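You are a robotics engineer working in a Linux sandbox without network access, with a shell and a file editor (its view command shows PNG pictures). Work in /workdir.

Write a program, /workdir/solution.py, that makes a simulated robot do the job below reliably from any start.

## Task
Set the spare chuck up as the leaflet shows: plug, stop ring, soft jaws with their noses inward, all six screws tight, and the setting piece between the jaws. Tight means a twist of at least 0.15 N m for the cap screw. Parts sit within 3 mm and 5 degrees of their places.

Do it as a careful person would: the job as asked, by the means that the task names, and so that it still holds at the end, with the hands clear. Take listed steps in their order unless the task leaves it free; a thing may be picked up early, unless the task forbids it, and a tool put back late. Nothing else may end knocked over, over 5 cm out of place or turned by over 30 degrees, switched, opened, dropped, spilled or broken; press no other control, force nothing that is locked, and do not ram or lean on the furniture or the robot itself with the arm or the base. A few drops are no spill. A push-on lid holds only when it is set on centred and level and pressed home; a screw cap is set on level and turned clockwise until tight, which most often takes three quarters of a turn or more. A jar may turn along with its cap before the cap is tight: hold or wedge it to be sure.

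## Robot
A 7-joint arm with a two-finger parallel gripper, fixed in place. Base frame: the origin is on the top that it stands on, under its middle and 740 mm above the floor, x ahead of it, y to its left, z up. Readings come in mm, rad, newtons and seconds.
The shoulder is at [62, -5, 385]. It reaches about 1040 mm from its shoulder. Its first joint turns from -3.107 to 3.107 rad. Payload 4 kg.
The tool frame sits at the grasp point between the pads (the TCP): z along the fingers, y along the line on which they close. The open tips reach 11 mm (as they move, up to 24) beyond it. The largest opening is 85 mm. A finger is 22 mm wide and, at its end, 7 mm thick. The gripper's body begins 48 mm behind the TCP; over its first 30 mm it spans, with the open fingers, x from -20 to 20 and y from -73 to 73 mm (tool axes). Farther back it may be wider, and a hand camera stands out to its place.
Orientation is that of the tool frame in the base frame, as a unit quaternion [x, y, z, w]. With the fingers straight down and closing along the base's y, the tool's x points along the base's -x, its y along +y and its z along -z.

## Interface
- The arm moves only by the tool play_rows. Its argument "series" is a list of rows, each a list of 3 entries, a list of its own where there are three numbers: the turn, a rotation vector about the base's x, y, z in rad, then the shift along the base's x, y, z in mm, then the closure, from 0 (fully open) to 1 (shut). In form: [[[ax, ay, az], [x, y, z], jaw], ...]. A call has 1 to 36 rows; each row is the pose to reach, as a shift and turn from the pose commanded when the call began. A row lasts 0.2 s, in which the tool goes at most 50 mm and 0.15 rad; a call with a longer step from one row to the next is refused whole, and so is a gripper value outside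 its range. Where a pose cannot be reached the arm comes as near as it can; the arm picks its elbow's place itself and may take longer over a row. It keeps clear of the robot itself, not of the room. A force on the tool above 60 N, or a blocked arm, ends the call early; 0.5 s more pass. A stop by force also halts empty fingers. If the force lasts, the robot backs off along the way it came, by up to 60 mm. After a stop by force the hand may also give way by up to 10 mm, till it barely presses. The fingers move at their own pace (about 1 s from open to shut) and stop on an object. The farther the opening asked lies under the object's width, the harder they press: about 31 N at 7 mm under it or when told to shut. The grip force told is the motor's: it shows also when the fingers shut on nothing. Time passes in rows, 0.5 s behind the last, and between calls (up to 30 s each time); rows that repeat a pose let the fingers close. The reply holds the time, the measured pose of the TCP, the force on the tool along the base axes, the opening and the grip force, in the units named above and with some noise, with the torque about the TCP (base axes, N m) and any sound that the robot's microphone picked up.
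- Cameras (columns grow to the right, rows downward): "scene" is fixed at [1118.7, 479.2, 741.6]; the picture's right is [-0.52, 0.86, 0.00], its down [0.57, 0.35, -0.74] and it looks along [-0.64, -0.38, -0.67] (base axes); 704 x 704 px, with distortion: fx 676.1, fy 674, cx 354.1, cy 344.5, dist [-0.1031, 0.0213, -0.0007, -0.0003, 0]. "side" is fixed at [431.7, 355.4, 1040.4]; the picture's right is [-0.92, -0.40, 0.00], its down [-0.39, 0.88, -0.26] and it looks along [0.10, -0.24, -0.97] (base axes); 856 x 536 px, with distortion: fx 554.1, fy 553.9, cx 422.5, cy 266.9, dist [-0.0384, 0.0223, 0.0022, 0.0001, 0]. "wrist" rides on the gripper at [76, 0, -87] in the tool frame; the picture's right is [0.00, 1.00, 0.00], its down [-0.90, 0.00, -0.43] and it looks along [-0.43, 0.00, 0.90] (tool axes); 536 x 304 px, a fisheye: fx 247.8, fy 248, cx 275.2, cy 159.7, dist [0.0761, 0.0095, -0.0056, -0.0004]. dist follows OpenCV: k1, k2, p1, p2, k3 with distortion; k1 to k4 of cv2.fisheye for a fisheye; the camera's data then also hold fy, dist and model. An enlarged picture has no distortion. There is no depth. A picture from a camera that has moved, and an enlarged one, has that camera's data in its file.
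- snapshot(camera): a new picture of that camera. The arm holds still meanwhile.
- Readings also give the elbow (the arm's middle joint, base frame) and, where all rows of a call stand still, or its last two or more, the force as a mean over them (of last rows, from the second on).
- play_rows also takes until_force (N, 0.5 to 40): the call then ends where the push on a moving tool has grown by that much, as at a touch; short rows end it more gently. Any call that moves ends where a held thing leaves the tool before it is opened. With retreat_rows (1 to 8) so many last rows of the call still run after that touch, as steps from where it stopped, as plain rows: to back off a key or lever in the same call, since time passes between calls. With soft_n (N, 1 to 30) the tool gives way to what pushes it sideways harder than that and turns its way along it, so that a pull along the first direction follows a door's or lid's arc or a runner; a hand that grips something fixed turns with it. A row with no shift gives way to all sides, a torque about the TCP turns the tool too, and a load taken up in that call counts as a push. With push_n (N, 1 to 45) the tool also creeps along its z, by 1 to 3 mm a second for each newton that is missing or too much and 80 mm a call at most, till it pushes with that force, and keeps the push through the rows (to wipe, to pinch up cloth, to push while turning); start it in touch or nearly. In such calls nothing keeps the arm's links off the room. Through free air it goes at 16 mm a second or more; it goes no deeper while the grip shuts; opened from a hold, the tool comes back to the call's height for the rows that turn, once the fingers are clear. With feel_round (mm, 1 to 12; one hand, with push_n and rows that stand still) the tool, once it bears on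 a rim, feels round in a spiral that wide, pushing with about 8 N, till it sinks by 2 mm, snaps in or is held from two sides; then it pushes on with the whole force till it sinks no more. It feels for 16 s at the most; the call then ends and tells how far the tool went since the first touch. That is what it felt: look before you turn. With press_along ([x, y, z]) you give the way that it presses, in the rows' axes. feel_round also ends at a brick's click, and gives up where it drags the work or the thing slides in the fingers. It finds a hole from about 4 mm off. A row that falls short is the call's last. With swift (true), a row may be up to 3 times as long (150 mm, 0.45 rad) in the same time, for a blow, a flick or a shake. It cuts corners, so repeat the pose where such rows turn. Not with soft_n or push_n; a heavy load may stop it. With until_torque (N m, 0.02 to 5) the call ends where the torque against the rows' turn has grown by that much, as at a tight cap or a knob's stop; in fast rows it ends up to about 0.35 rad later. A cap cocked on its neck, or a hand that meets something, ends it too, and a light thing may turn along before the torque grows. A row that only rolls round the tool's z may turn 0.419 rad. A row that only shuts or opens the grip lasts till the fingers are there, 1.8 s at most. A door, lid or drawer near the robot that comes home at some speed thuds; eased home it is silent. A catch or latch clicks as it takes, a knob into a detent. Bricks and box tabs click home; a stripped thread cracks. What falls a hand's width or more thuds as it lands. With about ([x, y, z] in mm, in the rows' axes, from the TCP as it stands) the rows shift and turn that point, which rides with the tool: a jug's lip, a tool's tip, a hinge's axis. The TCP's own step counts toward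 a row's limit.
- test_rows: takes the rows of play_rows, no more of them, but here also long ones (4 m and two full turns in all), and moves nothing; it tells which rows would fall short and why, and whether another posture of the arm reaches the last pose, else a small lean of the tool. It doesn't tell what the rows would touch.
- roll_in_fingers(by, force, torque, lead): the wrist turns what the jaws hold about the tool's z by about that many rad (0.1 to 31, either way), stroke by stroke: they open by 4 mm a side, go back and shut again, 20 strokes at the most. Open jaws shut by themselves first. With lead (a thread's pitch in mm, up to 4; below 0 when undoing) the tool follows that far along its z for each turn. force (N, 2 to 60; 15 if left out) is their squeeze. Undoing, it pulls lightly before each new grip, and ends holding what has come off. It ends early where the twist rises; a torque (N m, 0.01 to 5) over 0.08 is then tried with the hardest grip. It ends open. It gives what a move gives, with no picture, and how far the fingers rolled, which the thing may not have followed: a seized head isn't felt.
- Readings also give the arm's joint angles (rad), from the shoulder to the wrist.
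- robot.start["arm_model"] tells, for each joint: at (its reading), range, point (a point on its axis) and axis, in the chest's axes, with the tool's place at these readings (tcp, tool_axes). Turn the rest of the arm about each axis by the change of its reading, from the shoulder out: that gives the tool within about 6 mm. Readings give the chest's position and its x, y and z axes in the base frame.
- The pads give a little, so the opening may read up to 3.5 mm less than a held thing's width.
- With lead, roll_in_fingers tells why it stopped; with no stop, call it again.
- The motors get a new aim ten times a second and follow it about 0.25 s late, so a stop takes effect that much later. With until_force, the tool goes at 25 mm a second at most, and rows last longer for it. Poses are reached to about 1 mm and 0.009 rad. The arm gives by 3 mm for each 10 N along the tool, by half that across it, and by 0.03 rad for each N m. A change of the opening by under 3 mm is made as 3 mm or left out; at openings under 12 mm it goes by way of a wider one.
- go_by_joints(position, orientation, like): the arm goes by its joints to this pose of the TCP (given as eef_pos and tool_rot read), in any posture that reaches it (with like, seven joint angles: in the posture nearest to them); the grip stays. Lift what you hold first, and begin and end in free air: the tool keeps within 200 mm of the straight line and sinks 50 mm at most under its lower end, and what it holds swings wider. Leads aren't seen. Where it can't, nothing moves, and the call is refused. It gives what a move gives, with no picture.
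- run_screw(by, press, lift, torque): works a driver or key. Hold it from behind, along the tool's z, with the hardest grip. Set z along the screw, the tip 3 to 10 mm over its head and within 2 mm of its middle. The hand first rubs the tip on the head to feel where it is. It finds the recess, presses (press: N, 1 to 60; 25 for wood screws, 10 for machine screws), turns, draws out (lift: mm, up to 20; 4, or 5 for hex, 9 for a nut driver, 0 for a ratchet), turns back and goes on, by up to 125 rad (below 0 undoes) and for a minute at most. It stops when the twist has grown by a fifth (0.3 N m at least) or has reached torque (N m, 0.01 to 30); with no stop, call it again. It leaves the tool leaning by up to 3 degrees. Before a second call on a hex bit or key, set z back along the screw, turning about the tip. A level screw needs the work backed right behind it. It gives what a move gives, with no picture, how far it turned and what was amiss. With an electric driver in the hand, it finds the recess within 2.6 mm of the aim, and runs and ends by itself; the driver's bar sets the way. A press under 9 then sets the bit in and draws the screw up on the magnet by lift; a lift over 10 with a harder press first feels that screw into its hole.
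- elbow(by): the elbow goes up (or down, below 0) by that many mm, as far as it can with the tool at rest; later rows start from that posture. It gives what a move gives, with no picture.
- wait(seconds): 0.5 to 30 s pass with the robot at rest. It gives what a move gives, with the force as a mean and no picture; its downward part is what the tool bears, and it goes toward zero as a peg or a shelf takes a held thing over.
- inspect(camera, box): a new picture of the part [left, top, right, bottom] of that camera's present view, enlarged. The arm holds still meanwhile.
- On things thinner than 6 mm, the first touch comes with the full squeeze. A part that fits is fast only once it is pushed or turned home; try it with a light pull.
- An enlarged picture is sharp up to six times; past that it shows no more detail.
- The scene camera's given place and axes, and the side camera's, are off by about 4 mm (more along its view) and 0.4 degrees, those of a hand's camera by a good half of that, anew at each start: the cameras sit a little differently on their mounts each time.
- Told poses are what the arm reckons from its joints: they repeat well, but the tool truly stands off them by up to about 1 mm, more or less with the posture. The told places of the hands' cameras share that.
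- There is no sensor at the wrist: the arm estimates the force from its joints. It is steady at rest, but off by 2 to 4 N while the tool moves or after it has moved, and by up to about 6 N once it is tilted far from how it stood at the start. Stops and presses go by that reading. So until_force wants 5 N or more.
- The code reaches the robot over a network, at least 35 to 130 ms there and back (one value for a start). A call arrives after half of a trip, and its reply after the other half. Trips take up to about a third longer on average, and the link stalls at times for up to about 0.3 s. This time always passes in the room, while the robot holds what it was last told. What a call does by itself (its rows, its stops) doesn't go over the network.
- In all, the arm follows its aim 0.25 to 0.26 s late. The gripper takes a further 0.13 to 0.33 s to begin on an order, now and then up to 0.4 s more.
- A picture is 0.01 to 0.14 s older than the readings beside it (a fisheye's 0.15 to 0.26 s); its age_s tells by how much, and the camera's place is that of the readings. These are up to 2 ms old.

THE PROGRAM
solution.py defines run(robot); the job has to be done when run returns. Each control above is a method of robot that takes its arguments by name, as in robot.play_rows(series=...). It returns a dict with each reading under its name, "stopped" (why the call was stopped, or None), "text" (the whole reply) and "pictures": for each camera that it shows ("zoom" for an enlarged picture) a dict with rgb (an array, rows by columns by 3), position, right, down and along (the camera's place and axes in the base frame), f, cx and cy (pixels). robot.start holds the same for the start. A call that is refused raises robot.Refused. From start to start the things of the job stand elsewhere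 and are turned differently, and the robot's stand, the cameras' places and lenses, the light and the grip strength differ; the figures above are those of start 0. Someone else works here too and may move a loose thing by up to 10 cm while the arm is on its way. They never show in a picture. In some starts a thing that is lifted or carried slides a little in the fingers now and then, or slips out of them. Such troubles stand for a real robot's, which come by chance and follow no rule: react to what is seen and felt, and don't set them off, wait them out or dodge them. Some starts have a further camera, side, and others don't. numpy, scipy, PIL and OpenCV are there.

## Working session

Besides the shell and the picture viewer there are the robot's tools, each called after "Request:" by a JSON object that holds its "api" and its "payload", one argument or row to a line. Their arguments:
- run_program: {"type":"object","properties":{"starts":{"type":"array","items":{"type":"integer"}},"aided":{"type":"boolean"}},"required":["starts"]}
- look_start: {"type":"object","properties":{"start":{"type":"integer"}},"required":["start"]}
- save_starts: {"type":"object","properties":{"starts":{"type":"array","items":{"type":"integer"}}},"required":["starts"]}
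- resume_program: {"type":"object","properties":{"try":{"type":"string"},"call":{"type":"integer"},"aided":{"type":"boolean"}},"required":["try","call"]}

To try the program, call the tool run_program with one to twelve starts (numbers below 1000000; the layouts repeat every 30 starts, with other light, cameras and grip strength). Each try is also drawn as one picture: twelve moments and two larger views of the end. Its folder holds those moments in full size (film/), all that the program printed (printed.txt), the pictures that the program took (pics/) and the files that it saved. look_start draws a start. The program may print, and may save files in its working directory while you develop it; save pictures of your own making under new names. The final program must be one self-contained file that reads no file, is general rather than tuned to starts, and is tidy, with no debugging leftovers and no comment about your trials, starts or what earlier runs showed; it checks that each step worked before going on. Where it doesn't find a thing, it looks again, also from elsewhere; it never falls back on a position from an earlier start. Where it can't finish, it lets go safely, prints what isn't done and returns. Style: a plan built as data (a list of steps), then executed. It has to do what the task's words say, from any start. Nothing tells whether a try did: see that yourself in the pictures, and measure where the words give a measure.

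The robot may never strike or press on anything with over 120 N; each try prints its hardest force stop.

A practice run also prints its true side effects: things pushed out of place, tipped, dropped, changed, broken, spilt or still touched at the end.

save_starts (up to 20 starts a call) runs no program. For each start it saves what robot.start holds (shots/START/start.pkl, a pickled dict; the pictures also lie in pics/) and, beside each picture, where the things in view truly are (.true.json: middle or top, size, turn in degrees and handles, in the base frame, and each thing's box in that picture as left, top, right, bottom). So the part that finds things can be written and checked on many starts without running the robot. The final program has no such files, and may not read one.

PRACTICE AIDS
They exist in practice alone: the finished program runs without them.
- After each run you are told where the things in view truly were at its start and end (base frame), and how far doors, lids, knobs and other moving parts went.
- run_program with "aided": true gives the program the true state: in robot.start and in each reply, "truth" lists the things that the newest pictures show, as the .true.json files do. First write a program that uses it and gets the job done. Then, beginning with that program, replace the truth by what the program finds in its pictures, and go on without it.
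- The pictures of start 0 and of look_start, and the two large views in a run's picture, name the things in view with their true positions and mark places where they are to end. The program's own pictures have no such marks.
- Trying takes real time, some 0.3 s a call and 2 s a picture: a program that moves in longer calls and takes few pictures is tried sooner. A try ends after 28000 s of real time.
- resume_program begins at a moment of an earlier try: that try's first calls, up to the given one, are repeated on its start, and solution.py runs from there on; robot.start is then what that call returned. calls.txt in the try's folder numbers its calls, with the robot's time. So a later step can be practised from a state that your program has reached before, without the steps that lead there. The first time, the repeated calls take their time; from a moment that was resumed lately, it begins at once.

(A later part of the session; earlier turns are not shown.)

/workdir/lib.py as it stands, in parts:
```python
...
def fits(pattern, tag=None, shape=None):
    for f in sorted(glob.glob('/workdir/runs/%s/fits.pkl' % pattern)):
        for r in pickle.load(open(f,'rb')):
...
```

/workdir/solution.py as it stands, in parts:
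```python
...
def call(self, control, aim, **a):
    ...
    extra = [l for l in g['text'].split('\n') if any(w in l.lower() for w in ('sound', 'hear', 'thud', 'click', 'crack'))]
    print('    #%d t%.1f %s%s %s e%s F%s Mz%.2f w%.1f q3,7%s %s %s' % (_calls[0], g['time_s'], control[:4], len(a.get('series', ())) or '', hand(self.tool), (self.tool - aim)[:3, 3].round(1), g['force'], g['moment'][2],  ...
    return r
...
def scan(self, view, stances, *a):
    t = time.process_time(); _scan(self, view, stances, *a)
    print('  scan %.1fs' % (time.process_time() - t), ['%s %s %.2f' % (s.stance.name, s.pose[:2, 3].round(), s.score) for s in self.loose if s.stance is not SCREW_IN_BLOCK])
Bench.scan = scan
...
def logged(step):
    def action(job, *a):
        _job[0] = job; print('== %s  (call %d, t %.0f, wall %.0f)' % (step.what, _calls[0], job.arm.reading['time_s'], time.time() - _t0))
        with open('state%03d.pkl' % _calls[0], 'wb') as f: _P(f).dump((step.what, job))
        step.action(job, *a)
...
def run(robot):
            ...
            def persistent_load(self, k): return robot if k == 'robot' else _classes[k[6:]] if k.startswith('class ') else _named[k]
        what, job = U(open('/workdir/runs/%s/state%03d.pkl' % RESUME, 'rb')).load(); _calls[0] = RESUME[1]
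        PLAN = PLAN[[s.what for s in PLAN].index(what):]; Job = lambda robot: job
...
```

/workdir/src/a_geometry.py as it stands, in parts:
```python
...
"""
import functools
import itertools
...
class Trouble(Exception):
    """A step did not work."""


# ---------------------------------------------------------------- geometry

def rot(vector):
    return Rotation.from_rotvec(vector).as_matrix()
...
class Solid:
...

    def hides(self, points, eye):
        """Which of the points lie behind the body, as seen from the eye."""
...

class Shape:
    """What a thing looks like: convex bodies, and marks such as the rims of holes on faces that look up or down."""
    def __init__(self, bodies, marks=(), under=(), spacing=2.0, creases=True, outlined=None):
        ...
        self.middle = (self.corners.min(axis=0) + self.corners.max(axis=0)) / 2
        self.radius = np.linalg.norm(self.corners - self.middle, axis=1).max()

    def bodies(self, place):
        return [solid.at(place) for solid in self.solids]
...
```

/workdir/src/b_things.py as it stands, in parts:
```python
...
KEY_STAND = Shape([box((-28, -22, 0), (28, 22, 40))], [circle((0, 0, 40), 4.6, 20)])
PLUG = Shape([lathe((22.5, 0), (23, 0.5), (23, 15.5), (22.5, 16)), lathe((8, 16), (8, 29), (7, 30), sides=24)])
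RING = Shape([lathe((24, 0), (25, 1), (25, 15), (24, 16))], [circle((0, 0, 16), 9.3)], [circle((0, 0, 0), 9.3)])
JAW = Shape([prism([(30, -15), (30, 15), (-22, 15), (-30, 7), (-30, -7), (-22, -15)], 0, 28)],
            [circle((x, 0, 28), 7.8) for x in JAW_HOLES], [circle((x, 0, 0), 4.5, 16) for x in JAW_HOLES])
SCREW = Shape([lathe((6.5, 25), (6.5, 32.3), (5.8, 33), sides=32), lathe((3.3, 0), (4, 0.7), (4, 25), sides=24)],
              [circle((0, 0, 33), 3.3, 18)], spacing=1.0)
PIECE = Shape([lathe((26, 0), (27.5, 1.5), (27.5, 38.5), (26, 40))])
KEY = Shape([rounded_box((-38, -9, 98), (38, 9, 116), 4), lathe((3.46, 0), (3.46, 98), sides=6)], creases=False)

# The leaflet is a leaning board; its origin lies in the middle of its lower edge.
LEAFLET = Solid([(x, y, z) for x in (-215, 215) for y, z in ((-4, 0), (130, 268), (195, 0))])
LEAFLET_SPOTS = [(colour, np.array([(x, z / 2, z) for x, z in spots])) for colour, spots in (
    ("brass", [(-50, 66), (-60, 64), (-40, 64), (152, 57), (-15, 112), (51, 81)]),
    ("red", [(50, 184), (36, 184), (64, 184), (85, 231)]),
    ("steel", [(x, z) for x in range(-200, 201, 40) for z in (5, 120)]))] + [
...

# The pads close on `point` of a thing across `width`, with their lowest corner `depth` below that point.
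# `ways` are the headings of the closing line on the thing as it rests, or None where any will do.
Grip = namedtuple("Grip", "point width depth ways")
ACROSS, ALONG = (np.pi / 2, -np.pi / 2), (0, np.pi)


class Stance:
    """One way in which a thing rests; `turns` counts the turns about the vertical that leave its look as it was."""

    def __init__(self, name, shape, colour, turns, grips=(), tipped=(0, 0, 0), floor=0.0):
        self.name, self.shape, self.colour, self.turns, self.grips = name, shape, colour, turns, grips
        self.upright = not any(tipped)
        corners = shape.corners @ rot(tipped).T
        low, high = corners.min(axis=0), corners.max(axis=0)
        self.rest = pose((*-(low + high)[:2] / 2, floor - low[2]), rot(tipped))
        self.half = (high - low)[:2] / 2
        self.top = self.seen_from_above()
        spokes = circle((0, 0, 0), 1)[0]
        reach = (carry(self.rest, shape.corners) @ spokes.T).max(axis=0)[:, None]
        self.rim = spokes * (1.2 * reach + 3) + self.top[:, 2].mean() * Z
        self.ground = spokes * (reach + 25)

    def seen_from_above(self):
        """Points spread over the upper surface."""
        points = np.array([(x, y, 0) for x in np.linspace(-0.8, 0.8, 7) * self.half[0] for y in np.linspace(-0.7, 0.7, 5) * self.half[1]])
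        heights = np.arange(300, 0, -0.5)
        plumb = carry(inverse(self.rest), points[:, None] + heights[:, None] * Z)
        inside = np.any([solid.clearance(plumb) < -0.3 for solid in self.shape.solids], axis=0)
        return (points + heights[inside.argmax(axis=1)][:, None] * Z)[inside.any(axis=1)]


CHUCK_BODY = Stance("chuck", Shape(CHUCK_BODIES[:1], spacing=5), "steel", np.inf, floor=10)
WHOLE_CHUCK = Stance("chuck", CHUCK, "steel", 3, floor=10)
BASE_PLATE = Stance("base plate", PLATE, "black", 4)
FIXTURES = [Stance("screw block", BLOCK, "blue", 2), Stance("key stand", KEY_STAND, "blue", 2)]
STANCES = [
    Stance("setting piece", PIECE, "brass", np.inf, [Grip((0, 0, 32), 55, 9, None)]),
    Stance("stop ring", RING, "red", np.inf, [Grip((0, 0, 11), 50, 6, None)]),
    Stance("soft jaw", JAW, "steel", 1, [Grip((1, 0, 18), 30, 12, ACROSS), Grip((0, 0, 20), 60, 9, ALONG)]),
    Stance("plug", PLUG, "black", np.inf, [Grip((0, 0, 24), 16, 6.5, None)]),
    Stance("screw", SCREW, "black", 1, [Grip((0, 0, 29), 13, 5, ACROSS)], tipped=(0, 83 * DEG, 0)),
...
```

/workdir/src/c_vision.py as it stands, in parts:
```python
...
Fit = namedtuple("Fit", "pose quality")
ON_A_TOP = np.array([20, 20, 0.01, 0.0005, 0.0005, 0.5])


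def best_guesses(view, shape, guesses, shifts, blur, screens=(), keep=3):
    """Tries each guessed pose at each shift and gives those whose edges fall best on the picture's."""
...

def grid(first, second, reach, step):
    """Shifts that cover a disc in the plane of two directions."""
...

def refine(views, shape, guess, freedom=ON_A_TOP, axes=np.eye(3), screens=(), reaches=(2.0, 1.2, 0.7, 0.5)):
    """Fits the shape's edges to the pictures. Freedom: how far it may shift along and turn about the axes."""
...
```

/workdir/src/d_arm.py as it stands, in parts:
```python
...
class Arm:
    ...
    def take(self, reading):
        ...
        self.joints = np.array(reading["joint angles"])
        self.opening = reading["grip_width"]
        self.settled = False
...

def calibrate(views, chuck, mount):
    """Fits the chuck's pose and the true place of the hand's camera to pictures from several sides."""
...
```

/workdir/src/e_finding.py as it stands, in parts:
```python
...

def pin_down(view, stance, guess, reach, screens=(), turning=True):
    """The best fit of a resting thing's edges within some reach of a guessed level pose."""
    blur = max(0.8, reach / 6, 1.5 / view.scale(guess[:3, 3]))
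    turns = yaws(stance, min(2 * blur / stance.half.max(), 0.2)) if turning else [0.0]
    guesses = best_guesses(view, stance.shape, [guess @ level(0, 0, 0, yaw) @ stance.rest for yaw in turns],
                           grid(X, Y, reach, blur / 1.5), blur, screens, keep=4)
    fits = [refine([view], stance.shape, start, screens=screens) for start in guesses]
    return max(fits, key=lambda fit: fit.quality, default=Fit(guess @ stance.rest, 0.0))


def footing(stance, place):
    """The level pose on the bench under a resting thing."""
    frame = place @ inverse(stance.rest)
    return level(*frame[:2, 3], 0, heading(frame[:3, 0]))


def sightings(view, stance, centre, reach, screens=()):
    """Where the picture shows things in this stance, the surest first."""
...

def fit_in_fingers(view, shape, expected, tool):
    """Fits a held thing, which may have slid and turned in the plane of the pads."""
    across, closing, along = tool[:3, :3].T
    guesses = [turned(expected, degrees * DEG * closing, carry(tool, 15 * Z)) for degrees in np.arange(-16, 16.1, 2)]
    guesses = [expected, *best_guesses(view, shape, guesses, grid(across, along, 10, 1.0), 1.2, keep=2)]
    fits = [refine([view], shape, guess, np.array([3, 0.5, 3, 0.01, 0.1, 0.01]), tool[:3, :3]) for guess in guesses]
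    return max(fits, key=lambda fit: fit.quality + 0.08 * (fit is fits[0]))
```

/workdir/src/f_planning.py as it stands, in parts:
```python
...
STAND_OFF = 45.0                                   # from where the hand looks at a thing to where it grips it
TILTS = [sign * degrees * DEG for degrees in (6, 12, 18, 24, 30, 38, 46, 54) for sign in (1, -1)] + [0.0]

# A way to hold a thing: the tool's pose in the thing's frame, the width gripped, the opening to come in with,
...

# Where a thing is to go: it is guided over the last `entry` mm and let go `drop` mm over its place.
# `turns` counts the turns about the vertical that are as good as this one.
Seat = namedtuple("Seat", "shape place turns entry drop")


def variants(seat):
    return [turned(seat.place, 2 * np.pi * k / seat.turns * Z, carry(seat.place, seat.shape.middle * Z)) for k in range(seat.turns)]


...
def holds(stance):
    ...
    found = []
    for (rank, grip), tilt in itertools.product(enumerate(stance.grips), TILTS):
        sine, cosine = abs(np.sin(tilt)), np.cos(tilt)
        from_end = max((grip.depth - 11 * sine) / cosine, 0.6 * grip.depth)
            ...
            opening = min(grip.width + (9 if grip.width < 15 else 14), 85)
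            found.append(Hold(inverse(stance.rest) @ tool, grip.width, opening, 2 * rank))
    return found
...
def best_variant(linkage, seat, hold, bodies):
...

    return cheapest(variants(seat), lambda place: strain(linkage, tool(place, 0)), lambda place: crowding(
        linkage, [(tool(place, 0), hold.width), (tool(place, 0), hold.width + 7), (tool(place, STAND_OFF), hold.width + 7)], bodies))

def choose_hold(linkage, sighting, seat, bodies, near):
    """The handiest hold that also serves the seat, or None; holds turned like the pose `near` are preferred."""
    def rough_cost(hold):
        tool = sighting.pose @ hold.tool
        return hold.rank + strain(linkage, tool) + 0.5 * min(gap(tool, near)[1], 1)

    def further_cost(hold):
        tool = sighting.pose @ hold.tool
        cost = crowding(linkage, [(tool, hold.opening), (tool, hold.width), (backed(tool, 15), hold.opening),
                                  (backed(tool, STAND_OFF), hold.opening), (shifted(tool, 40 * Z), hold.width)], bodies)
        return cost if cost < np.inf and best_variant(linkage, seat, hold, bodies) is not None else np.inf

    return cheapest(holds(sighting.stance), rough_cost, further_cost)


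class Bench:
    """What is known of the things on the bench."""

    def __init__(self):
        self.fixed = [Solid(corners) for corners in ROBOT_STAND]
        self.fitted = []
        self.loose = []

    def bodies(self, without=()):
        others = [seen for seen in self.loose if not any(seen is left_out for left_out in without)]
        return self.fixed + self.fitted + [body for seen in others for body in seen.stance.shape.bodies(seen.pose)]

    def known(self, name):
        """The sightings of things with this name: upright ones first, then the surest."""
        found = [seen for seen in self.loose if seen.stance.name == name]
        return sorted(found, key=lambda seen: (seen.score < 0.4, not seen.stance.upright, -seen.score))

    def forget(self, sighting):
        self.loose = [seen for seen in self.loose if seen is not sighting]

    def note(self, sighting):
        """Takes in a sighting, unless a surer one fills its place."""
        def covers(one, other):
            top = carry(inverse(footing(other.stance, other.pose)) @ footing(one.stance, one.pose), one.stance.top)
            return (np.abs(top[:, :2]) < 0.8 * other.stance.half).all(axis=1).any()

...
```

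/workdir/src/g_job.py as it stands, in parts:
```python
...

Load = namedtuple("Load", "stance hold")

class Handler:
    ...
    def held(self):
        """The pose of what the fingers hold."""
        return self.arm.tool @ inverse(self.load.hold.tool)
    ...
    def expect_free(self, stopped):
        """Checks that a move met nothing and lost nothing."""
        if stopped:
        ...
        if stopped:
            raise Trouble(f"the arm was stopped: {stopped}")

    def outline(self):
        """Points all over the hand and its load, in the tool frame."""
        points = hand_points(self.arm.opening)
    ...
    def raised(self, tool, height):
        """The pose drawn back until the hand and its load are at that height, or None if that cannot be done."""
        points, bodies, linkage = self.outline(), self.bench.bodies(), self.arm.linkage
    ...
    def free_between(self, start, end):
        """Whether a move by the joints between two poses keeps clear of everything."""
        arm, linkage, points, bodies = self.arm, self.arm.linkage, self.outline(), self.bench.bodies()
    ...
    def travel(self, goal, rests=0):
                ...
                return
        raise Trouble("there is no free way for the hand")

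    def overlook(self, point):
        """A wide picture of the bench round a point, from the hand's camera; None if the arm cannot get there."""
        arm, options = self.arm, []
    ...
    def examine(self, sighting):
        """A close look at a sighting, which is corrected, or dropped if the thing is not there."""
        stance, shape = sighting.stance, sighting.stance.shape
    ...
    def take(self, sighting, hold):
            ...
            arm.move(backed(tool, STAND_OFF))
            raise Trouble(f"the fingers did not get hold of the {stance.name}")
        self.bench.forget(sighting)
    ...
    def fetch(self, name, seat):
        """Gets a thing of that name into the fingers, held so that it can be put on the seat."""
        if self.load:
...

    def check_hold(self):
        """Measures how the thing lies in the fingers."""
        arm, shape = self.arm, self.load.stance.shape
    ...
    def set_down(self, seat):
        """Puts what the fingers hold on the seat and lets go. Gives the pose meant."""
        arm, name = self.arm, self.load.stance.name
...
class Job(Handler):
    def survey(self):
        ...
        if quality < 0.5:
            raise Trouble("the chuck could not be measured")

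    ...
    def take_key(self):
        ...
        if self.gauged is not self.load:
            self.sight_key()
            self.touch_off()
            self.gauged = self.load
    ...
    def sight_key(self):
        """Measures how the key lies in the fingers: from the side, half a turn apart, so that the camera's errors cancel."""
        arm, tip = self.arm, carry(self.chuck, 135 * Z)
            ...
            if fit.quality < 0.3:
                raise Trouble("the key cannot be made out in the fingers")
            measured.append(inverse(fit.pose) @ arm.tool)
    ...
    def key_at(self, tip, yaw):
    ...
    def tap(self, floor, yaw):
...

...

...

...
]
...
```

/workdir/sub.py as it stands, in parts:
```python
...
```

```bash
cd /workdir && cp -r src src_016
python3 - <<'E'
from sub import *
sub('src/a_geometry.py',
('''    """A step did not work."""
''','''    """A step did not work."""


class Slip(Trouble):
    """The fingers lost what they held."""
'''),
('''    def hides(self, points, eye):''','''    def height(self, points):
        """How high the body reaches over each point; 0 where it does not stand."""
        roof = self.planes[self.planes[:, 2] > 0.01]
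        top = (-(points[:, :2] @ roof[:, :2].T + roof[:, 3]) / roof[:, 2]).min(axis=1)
        return np.where(self.clearance(np.c_[points[:, :2], top]) < 0.05, top, 0)

    def hides(self, points, eye):'''),
('''class Shape:''','''def terrain(points, bodies):
    """The height of the highest body over each point."""
    flat = points.reshape(-1, 3)
    heights = np.zeros(len(flat))
    for body in bodies:
        over = ((flat[:, :2] > body.low[:2]) & (flat[:, :2] < body.high[:2])).all(axis=1)
        heights[over] = np.maximum(heights[over], body.height(flat[over]))
    return heights.reshape(points.shape[:-1])


class Shape:'''),
('''        self.radius = np.linalg.norm(self.corners - self.middle, axis=1).max()
''','''        self.radius = np.linalg.norm(self.corners - self.middle, axis=1).max()
        self.round = np.ptp((self.corners @ circle((0, 0, 0), 1)[0].T).max(axis=0)) < 0.5
'''))
cut('src/b_things.py','PLUG = Shape(','# The leaflet is','''PLUG = Shape([lathe((22.5, 0), (23, 0.5), (23, 15.5), (22.5, 16)), lathe((8, 16), (8, 29), (7, 30), sides=24)])
RING = Shape([lathe((24, 0), (25, 1), (25, 15), (24, 16))], [circle((0, 0, 16), 9.3)], [circle((0, 0, 0), 9.3)])
JAW = Shape([prism([(x, side * y) for x, y in ((29.85, 14.85), (-21.9, 14.85), (-29.85, 6.9)) for side in (1, -1)], 0.15, 27.85)],
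            [circle((x, 0, 28), 7.8) for x in JAW_HOLES], [circle((x, 0, 0), 4.5, 16) for x in JAW_HOLES])
SCREW = Shape([lathe((6.5, 25), (6.5, 32.7), sides=32), lathe((3, 0), (4, 1), (4, 25), sides=24)],
              [circle((0, 0, 33), 3.3, 18)], spacing=1.0)
PIECE = Shape([lathe((26.25, 0), (27.75, 1.5), (27.75, 38.5), (26.25, 40))])
KEY = Shape([rounded_box((-38, -9, 98), (38, 9, 116), 4), lathe((3.46, 0), (3.46, 98), sides=6)], creases=False)

# Behind the leaflet stands a wall; it is given in the bench's frame, whose y points from the chuck to the front edge.
WALL = Solid(box((-900, -700, 0), (900, -330, 1200)))
FRONT_MARGIN = 170.0                               # nothing is carried nearer to the front edge than this y

''')
cut('src/b_things.py','# The pads close on',None,'''# The pads close on `point` of a thing across `width`, with their lowest corner `depth` below that point.
# `ways` are the headings of the closing line on the thing as it rests, or None where any will do.
# `lean` is how far the fingers may lean from the vertical, in degrees.
Grip = namedtuple("Grip", "point width depth ways lean", defaults=[54])
ACROSS, ALONG = (np.pi / 2, -np.pi / 2), (0, np.pi)


class Stance:
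    """One way in which a thing rests.

    `turns` counts the turns about the vertical that leave its look as it was; `tipped` is its turn from upright, in degrees.
    """

    def __init__(self, name, shape, colour, turns, grips=(), tipped=(0, 0, 0), floor=0.0):
        self.name, self.shape, self.colour, self.turns, self.grips = name, shape, colour, turns, grips
        self.quarters = round(np.linalg.norm(tipped) / 90)
        axes = rot(np.multiply(tipped, DEG))
        corners = shape.corners @ axes.T
        low, high = corners.min(axis=0), corners.max(axis=0)
        self.rest = pose((*-(low + high)[:2] / 2, floor - low[2]), axes)
        self.half = (high - low)[:2] / 2
        self.anchor = np.array(grips[0].point if grips else shape.middle, float)
        self.top = self.seen_from_above()
        spokes = circle((0, 0, 0), 1)[0]
        reach = (carry(self.rest, shape.corners) @ spokes.T).max(axis=0)[:, None]
        self.rim = spokes * (1.2 * reach + 3) + self.top[:, 2].mean() * Z
        self.ground = spokes * (reach + 25)

    def seen_from_above(self):
        """Points spread over the upper surface."""
        points = np.array([(x, y, 0) for x in np.linspace(-0.8, 0.8, 7) for y in np.linspace(-0.75, 0.75, 5)]) * (*self.half, 0)
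        heights = terrain(points, self.shape.bodies(self.rest))
        return (points + heights[:, None] * Z)[heights > 0]


CHUCK_BODY = Stance("chuck", Shape(CHUCK_BODIES[:1], spacing=5), "steel", np.inf, floor=10)
WHOLE_CHUCK = Stance("chuck", CHUCK, "steel", 3, floor=10)
BASE_PLATE = Stance("base plate", PLATE, "black", 4)
SCREW_BLOCK = Stance("screw block", BLOCK, "blue", 2)
STAND = Stance("key stand", KEY_STAND, "blue", 2)
KEY_IN_STAND = Stance("key", KEY, "orange", 2, [Grip((0, 0, 107), 18, 23, ACROSS, lean=0)], floor=HOLE_FLOOR)
SCREW_IN_BLOCK = Stance("screw", SCREW, "black", np.inf, [Grip((0, 0, 29.5), 13, 5, None)], floor=HOLE_FLOOR)
AS_LAID_OUT = [
    Stance("setting piece", PIECE, "brass", np.inf, [Grip((0, 0, 32), 55, 9, None)]),
    Stance("stop ring", RING, "red", np.inf, [Grip((0, 0, 11), 50, 6, None)]),
    Stance("soft jaw", JAW, "steel", 1, [Grip((1, 0, 18), 30, 12, ACROSS), Grip((0, 0, 20), 60, 9, ALONG)]),
    Stance("plug", PLUG, "black", np.inf, [Grip((0, 0, 24), 16, 6.5, None), Grip((0, 0, 11), 46, 6, None)]),
]
TOPPLED = [
    Stance("setting piece", PIECE, "brass", 2, [Grip((0, 0, 22), 55, 14, ACROSS), Grip((0, 0, 20), 40, 10, ALONG)], (0, 90, 0)),
    Stance("stop ring", RING, "red", 2, [Grip((0, 0, 10), 50, 12, ACROSS), Grip((-16, 0, 8), 16, 7, ALONG)], (0, 90, 0)),
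    *[Stance("soft jaw", JAW, "steel", 1, [Grip((0, 0, 18), 60, 10, ALONG), Grip((1, 0, 14), 28, 10, ACROSS)], (side, 0, 0)) for side in (90, -90)],
    Stance("soft jaw", JAW, "steel", 1, [Grip((0, 0, 18), 30, 12, ACROSS)], (0, 90, 0)),
    Stance("soft jaw", JAW, "steel", 1, [Grip((0, 0, 12), 60, 10, ALONG), Grip((1, 0, 12), 30, 10, ACROSS)], (180, 0, 0)),
    Stance("plug", PLUG, "black", 1, [Grip((0, 0, 10), 46, 12, ACROSS)], (0, 90, 0)),
    *[Stance("plug", PLUG, "black", 1, [Grip((0, 0, 8), 46, 10, ACROSS)], (0, angle, 0)) for angle in (137, 180)],
    Stance("screw", SCREW, "black", 1, [Grip((0, 0, 29), 13, 5, ACROSS), Grip((0, 0, 16.5), 33, 3, ALONG, lean=30)], (0, 84, 0)),
    Stance("screw", SCREW, "black", np.inf, [Grip((0, 0, 14), 8, 6, None)], (0, 180, 0)),
    Stance("key", KEY, "orange", 1, [Grip((0, 0, 107), 76, 7, ALONG), Grip((0, 0, 75), 6.5, 5, ALONG, lean=18)], (87, 0, 0)),
]


def stances_of(name, stances=(*AS_LAID_OUT, *TOPPLED)):
    return [stance for stance in stances if stance.name == name]
''')
sub('src/c_vision.py',
('''ON_A_TOP = np.array([20, 20, 0.01, 0.0005, 0.0005, 0.5])
''','''ON_A_TOP = np.array([20, 20, 0.01, 0.0005, 0.0005, 0.5])
ANYHOW = np.array([20, 20, 20, 0.5, 0.5, 0.5])
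IN_THE_PADS = np.array([3, 0.5, 3, 0.01, 0.1, 0.01])
'''))
cut('src/c_vision.py','def best_guesses','def grid','''def edge_scores(view, field, shape, guess, shifts, screens=(), most=160):
    """How well the shape's edges fall on those of the field, for each shift from the guessed pose."""
    points, tangents = shape.visible(guess, view.eye, screens)
    if len(points) < 8:
        return np.zeros(len(shifts))
    stride = 1 + len(points) // most
    points, tangents = carry(guess, points[::stride]), tangents[::stride] @ guess[:3, :3].T
    u, v = view.normals(points, tangents).T
    pixels = view.project(points + shifts[:, None])
    tensor = sample(field, pixels)
    across = tensor[..., 0] * u * u + 2 * tensor[..., 1] * u * v + tensor[..., 2] * v * v
    return ((1.5 * across - 0.5 * (tensor[..., 0] + tensor[..., 2])) * view.shows(pixels)).mean(axis=1)


def best_guesses(view, shape, guesses, shifts, blur, screens=(), keep=3):
    """Tries each guessed pose at each shift and gives those whose edges fall best on the picture's."""
    field = view.edge_field(blur * view.scale(carry(guesses[0], shape.middle)))
    scores = np.array([edge_scores(view, field, shape, guess, shifts, screens) for guess in guesses])
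    return [shifted(guesses[at], shifts[scores[at].argmax()]) for at in np.argsort(-scores.max(axis=1))[:keep]]


''')
sub('src/c_vision.py',('def refine(views, shape, guess, freedom=ON_A_TOP, axes=np.eye(3), screens=(), reaches=(2.0, 1.2, 0.7, 0.5)):','def refine(views, shape, guess, freedom=ON_A_TOP, axes=np.eye(3), screens=(), reaches=(2.0, 1.2, 0.7, 0.5)):'))
cut('src/c_vision.py','def refine(',None,'''def refine(view, shape, guess, freedom=ON_A_TOP, axes=np.eye(3), screens=(), reaches=(2.0, 1.2, 0.7, 0.5)):
    """Fits the shape's edges to the picture. Freedom: how far it may shift along and turn about the axes."""
    pivot = carry(guess, shape.middle)
    scale = view.scale(pivot)
    grain = max(1.0, 3.0 / scale)
    change, quality = np.zeros(6), 0.0

    def moved(by):
        return shifted(turned(guess, axes @ by[3:], pivot), axes @ by[:3])

    def misses(by):
        return ((view.project(carry(moved(by), points[found])) - pixels[found]) * normals[found]).sum(axis=1) / scale

    for reach in reaches:
        place = moved(change)
        points, tangents = shape.visible(place, view.eye, [*view.screens, *screens])
        if len(points) < 20:
            return Fit(place, 0.0)
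        pixels, normals, found = view.nearest_edges(carry(place, points), tangents @ place[:3, :3].T, reach * grain)
        change = least_squares(lambda by: np.append(softened(misses(by), 0.25 * reach * grain), 0.4 * by / freedom), change,
                               x_scale=[1, 1, 1, 0.03, 0.03, 0.03], max_nfev=8).x
        quality = (np.abs(misses(change)) < 0.25 * grain).sum() / len(points)
    return Fit(moved(change), quality)


def best_fit(fits):
    return max(fits, key=lambda fit: fit.quality)
''')
cut('src/d_arm.py','def calibrate',None,'''def calibrate(views, places, mount):
    """Fits the chuck's pose and the true place of the hand's camera to pictures from several sides.

    `places` are the poses in which each picture by itself shows the chuck.
    """
    freedom = np.array([20, 20, 0.02, 0.004, 0.004, 0.5, 3, 3, 3, 0.006, 0.006, 0.006])
    change, first = np.zeros(12), places[0]

    def apply(by):
        true_mount = mount @ pose(by[6:9], rot(by[9:]))
        for view in views:
            view.pose = view.tool @ true_mount
        return shifted(turned(first, by[3:6], carry(first, FACE * Z)), by[:3]), true_mount

    def misses(by):
        chuck = apply(by)[0]
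        return np.concatenate([((view.project(carry(chuck, points[found])) - pixels[found]) * normals[found]).sum(axis=1)
                               / view.scale(carry(chuck, FACE * Z)) for view, points, pixels, normals, found in matches])

    for reach, softness in ((2.5, 3.0), (2.0, 0.5), (1.2, 0.3), (0.8, 0.2), (0.8, 0.2)):
        matches = []
        for view, place in zip(views, places):
            points, tangents = CHUCK.visible(place, view.eye)
            matches.append((view, points, *view.nearest_edges(carry(place, points), tangents @ place[:3, :3].T, reach)))
        change = least_squares(lambda by: np.append(softened(misses(by), softness), 0.4 * by / freedom), change,
                               x_scale=[1, 1, 1, 0.01, 0.01, 0.01] * 2, max_nfev=15).x
        places = [apply(change)[0]] * len(views)
    quality = (np.abs(misses(change)) < 0.4).sum() / sum(len(match[1]) for match in matches)
    return (*apply(change), quality)
''')
cut('src/e_finding.py','def pin_down','def sightings','''def pin_down(view, stance, guess, reach, screens=(), turning=True):
    """The best fit of a resting thing's edges within some reach of a guessed level pose."""
    blur = max(0.8, reach / 6, 1.5 / view.scale(guess[:3, 3]))
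    turns = yaws(stance, min(2 * blur / stance.half.max(), 0.2)) if turning else [0.0]
    guesses = best_guesses(view, stance.shape, [guess @ level(0, 0, 0, yaw) @ stance.rest for yaw in turns],
                           grid(X, Y, reach, blur / 1.5), blur, [*view.screens, *screens], keep=4)
    return best_fit(refine(view, stance.shape, start, screens=screens) for start in guesses)


def footing(stance, place):
    """The level pose under a resting thing."""
    frame = place @ inverse(stance.rest)
    return level(*frame[:3, 3], heading(frame[:3, 0]))


''')
cut('src/e_finding.py','def fit_in_fingers',None,'''def fit_in_fingers(view, shape, expected, tool):
    """Fits a held thing, which may have slid and turned in the plane of the pads."""
    across, closing, along = tool[:3, :3].T
    guesses = [turned(expected, degrees * DEG * closing, carry(tool, 15 * Z)) for degrees in np.arange(-16, 16.1, 2)]
    guesses = [expected, *best_guesses(view, shape, guesses, grid(across, along, 14, 1.0), 1.2, view.screens, keep=2)]
    fits = [refine(view, shape, guess, IN_THE_PADS, tool[:3, :3]) for guess in guesses]
    return max(fits, key=lambda fit: fit.quality + 0.08 * (fit is fits[0]))


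def anchor(sighting):
    return carry(sighting.pose, sighting.stance.anchor)


def edge_peaks(view, stance, centre, reach, bodies):
    """Sightings of the thing on the bench or on top of a body, wherever its colour and its edges suggest it."""
    step, scale = np.clip(stance.half.min() / 4, 1.6, 3), view.scale(centre)
    rest = shifted(stance.rest, -carry(stance.rest, stance.anchor) * (1, 1, 0))
    places = centre * (1, 1, 0) + grid(X, Y, reach, step)
    places[:, 2] = terrain(places, bodies)
    anchors = places + carry(rest, stance.anchor)
    gaps = np.ones((1 + int(stance.half.min() * scale),) * 2, np.uint8)
    coloured = cv2.morphologyEx((view.colours == COLOURS.index(stance.colour)).astype(np.uint8), cv2.MORPH_CLOSE, gaps)
    likely = np.concatenate([sample(coloured, pixels) for pixels in np.array_split(view.project(anchors), 16)]) > 0
    likely &= places[:, 2] < 115
    places = places[likely][in_sight(view, anchors[likely], bodies)]
    field, found = view.edge_field(1.3 * step * scale), []
    tiles = (places / 50).round()
    for tile in np.unique(tiles, axis=0):
        own = places[(tiles == tile).all(axis=1)]
        guesses = [level(*own.mean(axis=0), yaw) @ rest for yaw in yaws(stance, 2.5 * step / stance.half.max())]
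        scores = np.array([edge_scores(view, field, stance.shape, guess, own - own.mean(axis=0), most=90) for guess in guesses])
        turn, at = np.unravel_index(scores.argmax(), scores.shape)
        found.append(Sighting(stance, shifted(guesses[turn], own[at] - own.mean(axis=0)), scores.max()))
    return found


def attitudes(shape, step=15 * DEG):
    """Turns that cover all the ways in which the shape may lie."""
    angles = []
    for tip in np.arange(0, np.pi + 0.01, step):
        spins = np.linspace(0, 2 * np.pi, 1 if shape.round else max(1, round(2 * np.pi * np.sin(tip) / step)), endpoint=False)
        angles += [(yaw, tip, spin) for yaw in np.arange(0, 2 * np.pi - 0.01, step) for spin in spins]
    return Rotation.from_euler("ZYZ", angles).as_matrix()


def daylight(shape, place, bodies):
    """The gap under a thing in that pose; below zero where it would stick in the bench or in a body."""
    points = carry(place, shape.points)
    return min(points[:, 2].min(), clearance(points, bodies), clearance(carry(place, [shape.middle]), bodies))


def level_fit(view, sighting, bodies, reach):
    """The thing near the sighting, in whichever stance it fits best as it rests on a level top."""
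    pixel, support = view.project(anchor(sighting)[None]), footing(sighting.stance, sighting.pose)[2, 3]
    found = []
    for stance in stances_of(sighting.stance.name):
        rest = shifted(stance.rest, -carry(stance.rest, stance.anchor) * (1, 1, 0))
        place = view.on_plane(pixel, support + carry(rest, stance.anchor)[2])[0]
        guesses = [level(*place[:2], support, yaw) @ rest for yaw in yaws(stance, 4 / stance.half.max())]
        fit = best_fit(refine(view, stance.shape, guess, screens=bodies)
                       for guess in best_guesses(view, stance.shape, guesses, grid(X, Y, reach, 1.3), 2.0, view.screens))
        found.append(Sighting(stance, fit.pose, fit.quality * (daylight(stance.shape, fit.pose, bodies) > -3)))
    return max(found, key=lambda seen: seen.score)


def leaning_fit(view, sighting, bodies):
    """The thing near the sighting, however it leans; its stance is the one that comes nearest."""
    shape, point = sighting.stance.shape, anchor(sighting)
    blur = 1 + shape.radius / 18
    guesses = [pose(point - axes @ sighting.stance.anchor, axes) for axes in attitudes(shape)]
    shifts = grid(*view.pose[:3, :2].T, 5 * blur, blur)
    fits = [refine(view, shape, guess, ANYHOW, screens=bodies, reaches=(2 * blur, 2 * blur, blur, 2.0, 1.2, 0.7, 0.5))
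            for guess in [sighting.pose, *best_guesses(view, shape, guesses, shifts, blur, keep=10)]]
    fit = best_fit(fit._replace(quality=fit.quality * (-3 < daylight(shape, fit.pose, bodies) < 4)) for fit in fits)

    def upright_share(stance):
        """The cosine of the lean from that stance."""
        up, own = fit.pose[2, :3], stance.rest[2, :3]
        return np.cos(np.arccos(up[2]) - np.arccos(own[2])) if shape.round else up @ own

    stance = max(stances_of(sighting.stance.name, [*AS_LAID_OUT, *TOPPLED, SCREW_IN_BLOCK, KEY_IN_STAND]), key=upright_share)
    spin = heading(fit.pose[2, :3]) - heading(stance.rest[2, :3]) if shape.round else 0
    return Sighting(stance, fit.pose @ level(0, 0, 0, spin), fit.quality)
''')
E
sed -i 's/refine(\[v\]/refine(v/g' tmp/bias.py; sed -n 1,12p src/c_vision.py | head -3
```

```text
# ---------------------------------------------------------------- pictures
```

```bash
cd /workdir && python3 - <<'E'
from sub import *
sub('src/f_planning.py',
('''TILTS = [sign * degrees * DEG for degrees in (6, 12, 18, 24, 30, 38, 46, 54) for sign in (1, -1)] + [0.0]
''','''CARRYING_HEIGHT = 52.0                             # of a load's underside: just over the loose parts
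TILTS = [0] + [sign * degrees for degrees in (6, 12, 18, 24, 30, 38, 46, 54) for sign in (1, -1)]
'''),
('''# Where a thing is to go: it is guided over the last `entry` mm and let go `drop` mm over its place.
# `turns` counts the turns about the vertical that are as good as this one.
Seat = namedtuple("Seat", "shape place turns entry drop")
''','''# Where a thing is to go, in which stance: it is guided over the last `entry` mm, let go `drop` mm over its place,
# and has to end within `play` mm of it. `turns` counts the turns about the vertical that are as good as this one.
Seat = namedtuple("Seat", "stance place turns entry drop play")
'''),
('''def variants(seat):
    return [turned(seat.place, 2 * np.pi * k / seat.turns * Z, carry(seat.place, seat.shape.middle * Z)) for k in range(seat.turns)]
''','''def variants(shape, place, turns):
    return [turned(place, 2 * np.pi * k / turns * Z, carry(place, shape.middle * Z)) for k in range(turns)]
'''),
('''    for (rank, grip), tilt in itertools.product(enumerate(stance.grips), TILTS):
        sine,''','''    for (rank, grip), degrees in itertools.product(enumerate(stance.grips), TILTS):
        if abs(degrees) > grip.lean:
            continue
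        tilt = degrees * DEG
        sine,'''),
('2 * rank))','4 * rank))'),
('cheapest(variants(seat), lambda','cheapest(variants(seat.stance.shape, seat.place, seat.turns), lambda'),
)
cut('src/f_planning.py','def choose_hold',None,'''def choose_hold(linkage, sighting, seat, bodies, near):
    """The handiest hold that also serves the seat, or None; holds turned like the pose `near` are preferred."""
    def rough_cost(hold):
        tool = sighting.pose @ hold.tool
        return hold.rank + strain(linkage, tool) + 0.5 * min(gap(tool, near)[1], 1)

    def further_cost(hold):
        tool = sighting.pose @ hold.tool
        cost = crowding(linkage, [(tool, hold.opening), (tool, hold.width), (backed(tool, 15), hold.opening),
                                  (backed(tool, STAND_OFF), hold.opening), (shifted(tool, 40 * Z), hold.width)], bodies)
        place = best_variant(linkage, seat, hold, bodies) if cost < np.inf else None
        return np.inf if place is None else cost + 0.2 * strain(linkage, shifted(place, seat.drop * Z) @ hold.tool)

    return cheapest(holds(sighting.stance), rough_cost, further_cost)


class Bench:
    """What is known of the things on the bench. Its frame lies under the chuck, with y towards the front edge."""

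    def __init__(self):
        self.frame = None
        self.fixed = [Solid(corners) for corners in ROBOT_STAND]
        self.fitted = []
        self.loose = []

    def bodies(self, without=()):
        others = [seen for seen in self.loose if not any(seen is left_out for left_out in without)]
        return self.fixed + self.fitted + [body for seen in others for body in seen.stance.shape.bodies(seen.pose)]

    def known(self, name):
        """The sightings of things with this name, the surest first."""
        return sorted((seen for seen in self.loose if seen.stance.name == name), key=lambda seen: -seen.score)

    def forget(self, sighting):
        self.loose = [seen for seen in self.loose if seen is not sighting]

    def note(self, sighting):
        """Takes in a sighting, unless a surer one fills its place."""
        def covers(one, other):
            top = carry(inverse(footing(other.stance, other.pose)) @ footing(one.stance, one.pose), one.stance.top)
            return (np.abs(top[:, :2]) < 0.8 * other.stance.half).all(axis=1).any()

        def piled(one, other):
            return max(one.score, other.score) > 1 and min(one.score, other.score) > 0.45 and apart(one.pose, other.pose) > 14

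        rivals = [seen for seen in self.loose if (covers(seen, sighting) or covers(sighting, seen)) and not piled(seen, sighting)]
        if all(seen.score < sighting.score for seen in rivals):
            self.loose = [seen for seen in self.loose if not any(seen is rival for rival in rivals)] + [sighting]

    def scan(self, view, stances):
        """Notes the things that a wide picture shows on the bench."""
        for stance in stances:
            for sighting in sightings(view, stance, self.frame[:3, 3], 600, self.bodies(without=self.known(stance.name))):
                if sighting.score > 0.3 and clearance(carry(sighting.pose, [stance.shape.middle]), self.fixed) > 2:
                    self.note(sighting)

    def free_spots(self, sighting, linkage):
        """Places with room to put a thing down and grip it anew, the handiest first."""
        bodies, room = self.bodies(without=[sighting]), sighting.stance.shape.radius + 25
        spots = [carry(self.frame, (x, y, 0)) for x in range(-340, 341, 40) for y in range(-120, 121, 40)]
        rooms = [clearance(spot + np.array([5 * Z, 60 * Z]), bodies, room + 40) for spot in spots]
        costs = [abs(np.linalg.norm((spot - linkage.shoulder)[:2]) - 560) + 0.3 * np.linalg.norm(spot - anchor(sighting)) - 2 * free
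                 for spot, free in zip(spots, rooms)]
        return [spots[at] for at in np.argsort(costs) if rooms[at] > room]

    def targets(self, sighting, seat, linkage):
        """Where a thing may be put next, the most direct first: its seat, or a free spot on which to grip it anew."""
        yield seat
        if seat.entry > seat.drop + 10:
            yield seat._replace(drop=seat.drop + 7)
        stances, quarters = stances_of(sighting.stance.name), sighting.stance.quarters
        spots = self.free_spots(sighting, linkage)[:5:2]
        for drop, spot, stance in itertools.product((0, 6, 12), spots, stances):
            if stance.quarters == quarters - 1:
                yield Seat(stance, level(*spot) @ stance.rest, 24, drop, drop, 8)
        for drop, spot, aside in itertools.product((0, 6), spots, (60, -60, 0, 100, -100)):
            stance = sighting.stance if sighting.stance in stances else stances[0]
            yaw = heading(linkage.shoulder - spot) - heading(stance.rest[:3, 2]) + aside * DEG
            yield Seat(stance, level(*spot, yaw) @ stance.rest, 1, drop, drop, 8)

    def route(self, start, end, radius):
        """Up to two places by which to carry a load, so that it is over bare bench for as much of the way as may be."""
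        bodies, footprint = self.bodies(), np.vstack([np.zeros(3), circle((0, 0, 0), radius, 6)[0]])

        def risk(first, last):
            points = line(first, last, 10)[0]
            uneven = np.ptp(terrain(points[:, None] + footprint, bodies), axis=1)
            return (3 + np.minimum(uneven, 30) + 30 * (carry(inverse(self.frame), points)[:, 1] > FRONT_MARGIN)).sum()

        start, end = start * (1, 1, 0), end * (1, 1, 0)
        feet = [foot for reach in (80, 115, 150) for foot in circle(end, reach, 12)[0]
                if terrain(circle(foot, radius + 20, 16)[0], bodies).max() < 15]
        routes = [[foot] if not aside else [(start + foot) / 2 + aside * np.cross(Z, unit(foot - start)), foot]
                  for foot in feet for aside in (0, 45, -45, 90, -90)]
        return min([[], *routes], key=lambda route: 15 * len(route) + sum(map(risk, [start, *route], [*route, end]))
                   + (200 if not route and terrain(end, bodies) > CARRYING_HEIGHT else 0))
''')
E
rm src/g_job.py
cat > src/g_handling.py <<'E'


# ---------------------------------------------------------------- handling

Load = namedtuple("Load", "stance hold")
SURE_FIT, FAIR_FIT = 0.6, 0.45                     # shares of a thing's edges that a close picture shows in their places
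OFFSETS = 0.9 * np.array([0 * X, X, -X, Y, -Y, 2 * X, -2 * X])


class Mover:
    """Moves the hand and its load over the bench."""

    def __init__(self, robot):
        self.arm, self.bench = Arm(robot), Bench()
        self.home = self.arm.aim
        self.load = None
        self.astray = None                         # the last known place of a thing that has gone missing

    @property
    def held(self):
        """The pose of what the fingers hold."""
        return self.arm.tool @ inverse(self.load.hold.tool)

    def correct_hold(self, tool):
        """Takes in that the tool has this pose in the frame of the held thing."""
        self.load = self.load._replace(hold=self.load.hold._replace(tool=tool))

    def check_grip(self):
        if self.load and self.arm.opening < self.load.hold.width - 4:
            (stance, hold), self.astray, self.load = self.load, carry(self.held, self.load.stance.anchor), None
            self.arm.grip(hold.width + 7)
            raise Slip(f"the {stance.name} slipped out of the fingers")

    def expect_free(self, stopped):
        """Checks that a move met nothing and lost nothing."""
        if stopped:
            self.arm.rest()
        self.check_grip()
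        if stopped:
            raise Trouble(f"the arm was stopped: {stopped}")

    def outline(self):
        """Points all over the hand and its load, in the tool frame."""
        points = hand_points(self.arm.opening)
        if self.load:
            points = np.vstack([points, carry(inverse(self.load.hold.tool), self.load.stance.shape.points[::3])])
        return points

    def raised(self, tool, height):
        """The pose drawn back until the hand and its load are at that height, or None if that cannot be done."""
        points, bodies, linkage = self.outline(), self.bench.bodies(), self.arm.linkage
        rise = height - carry(tool, points)[:, 2].min()
        if rise <= 2:
            return tool
        inward = unit((linkage.shoulder - tool[:3, 3]) * (1, 1, 0))
        room = min(clearance(carry(tool, points), bodies) - 1, 5)
        for way in (Z, -tool[:3, 2], Z + 0.5 * inward, Z - 0.5 * inward):
            path = [shifted(tool, share * rise * way / max(way[2], 0.3)) for share in (0.25, 0.5, 0.75, 1)]
            if all(linkage.posture(step) is not None and clearance(carry(step, points), bodies) > room for step in path):
                return path[-1]
        return None

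    def free_between(self, start, end):
        """Whether a move by the joints between two poses keeps clear of everything."""
        arm, linkage, points, bodies = self.arm, self.arm.linkage, self.outline(), self.bench.bodies()
        first, last = arm.joints, linkage.posture(end)
        if linkage.posture(arm.aim) is not None and linkage.posture(start) is not None:
            first = first + wrap(linkage.posture(start) - linkage.posture(arm.aim))
        error = start[:3, 3] - linkage.forward(first)[:3, 3]
        for share in np.linspace(0, 1, 21):
            hand = carry(shifted(linkage.forward(first + share * (last - first)), (1 - share) * error), points)
            if clearance(hand, bodies) < 10 or hand[:, 2].min() < 44:
                return False
        return True

    def cross(self, goal):
        """Goes to a pose, or to one over it, no higher than it takes to pass what stands between."""
        arm = self.arm
        for height in (0, CARRYING_HEIGHT, 70, 100, 128, 150, 180, 230, 290):
            start, end = self.raised(arm.aim, height), self.raised(goal, height)
            if start is not None and end is not None and arm.linkage.posture(end) is not None and self.free_between(start, end):
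                if start is not arm.aim:
                    self.expect_free(arm.move(start))
                self.expect_free(arm.swing_to(end, arm.linkage.posture(end)))
                return
        raise Trouble("there is no free way for the hand")

    def travel(self, goal):
        self.cross(goal)
        if gap(self.arm.aim, goal)[0] > 0.01:
            self.expect_free(self.arm.move(goal, rests=1))

    def bring(self, goal):
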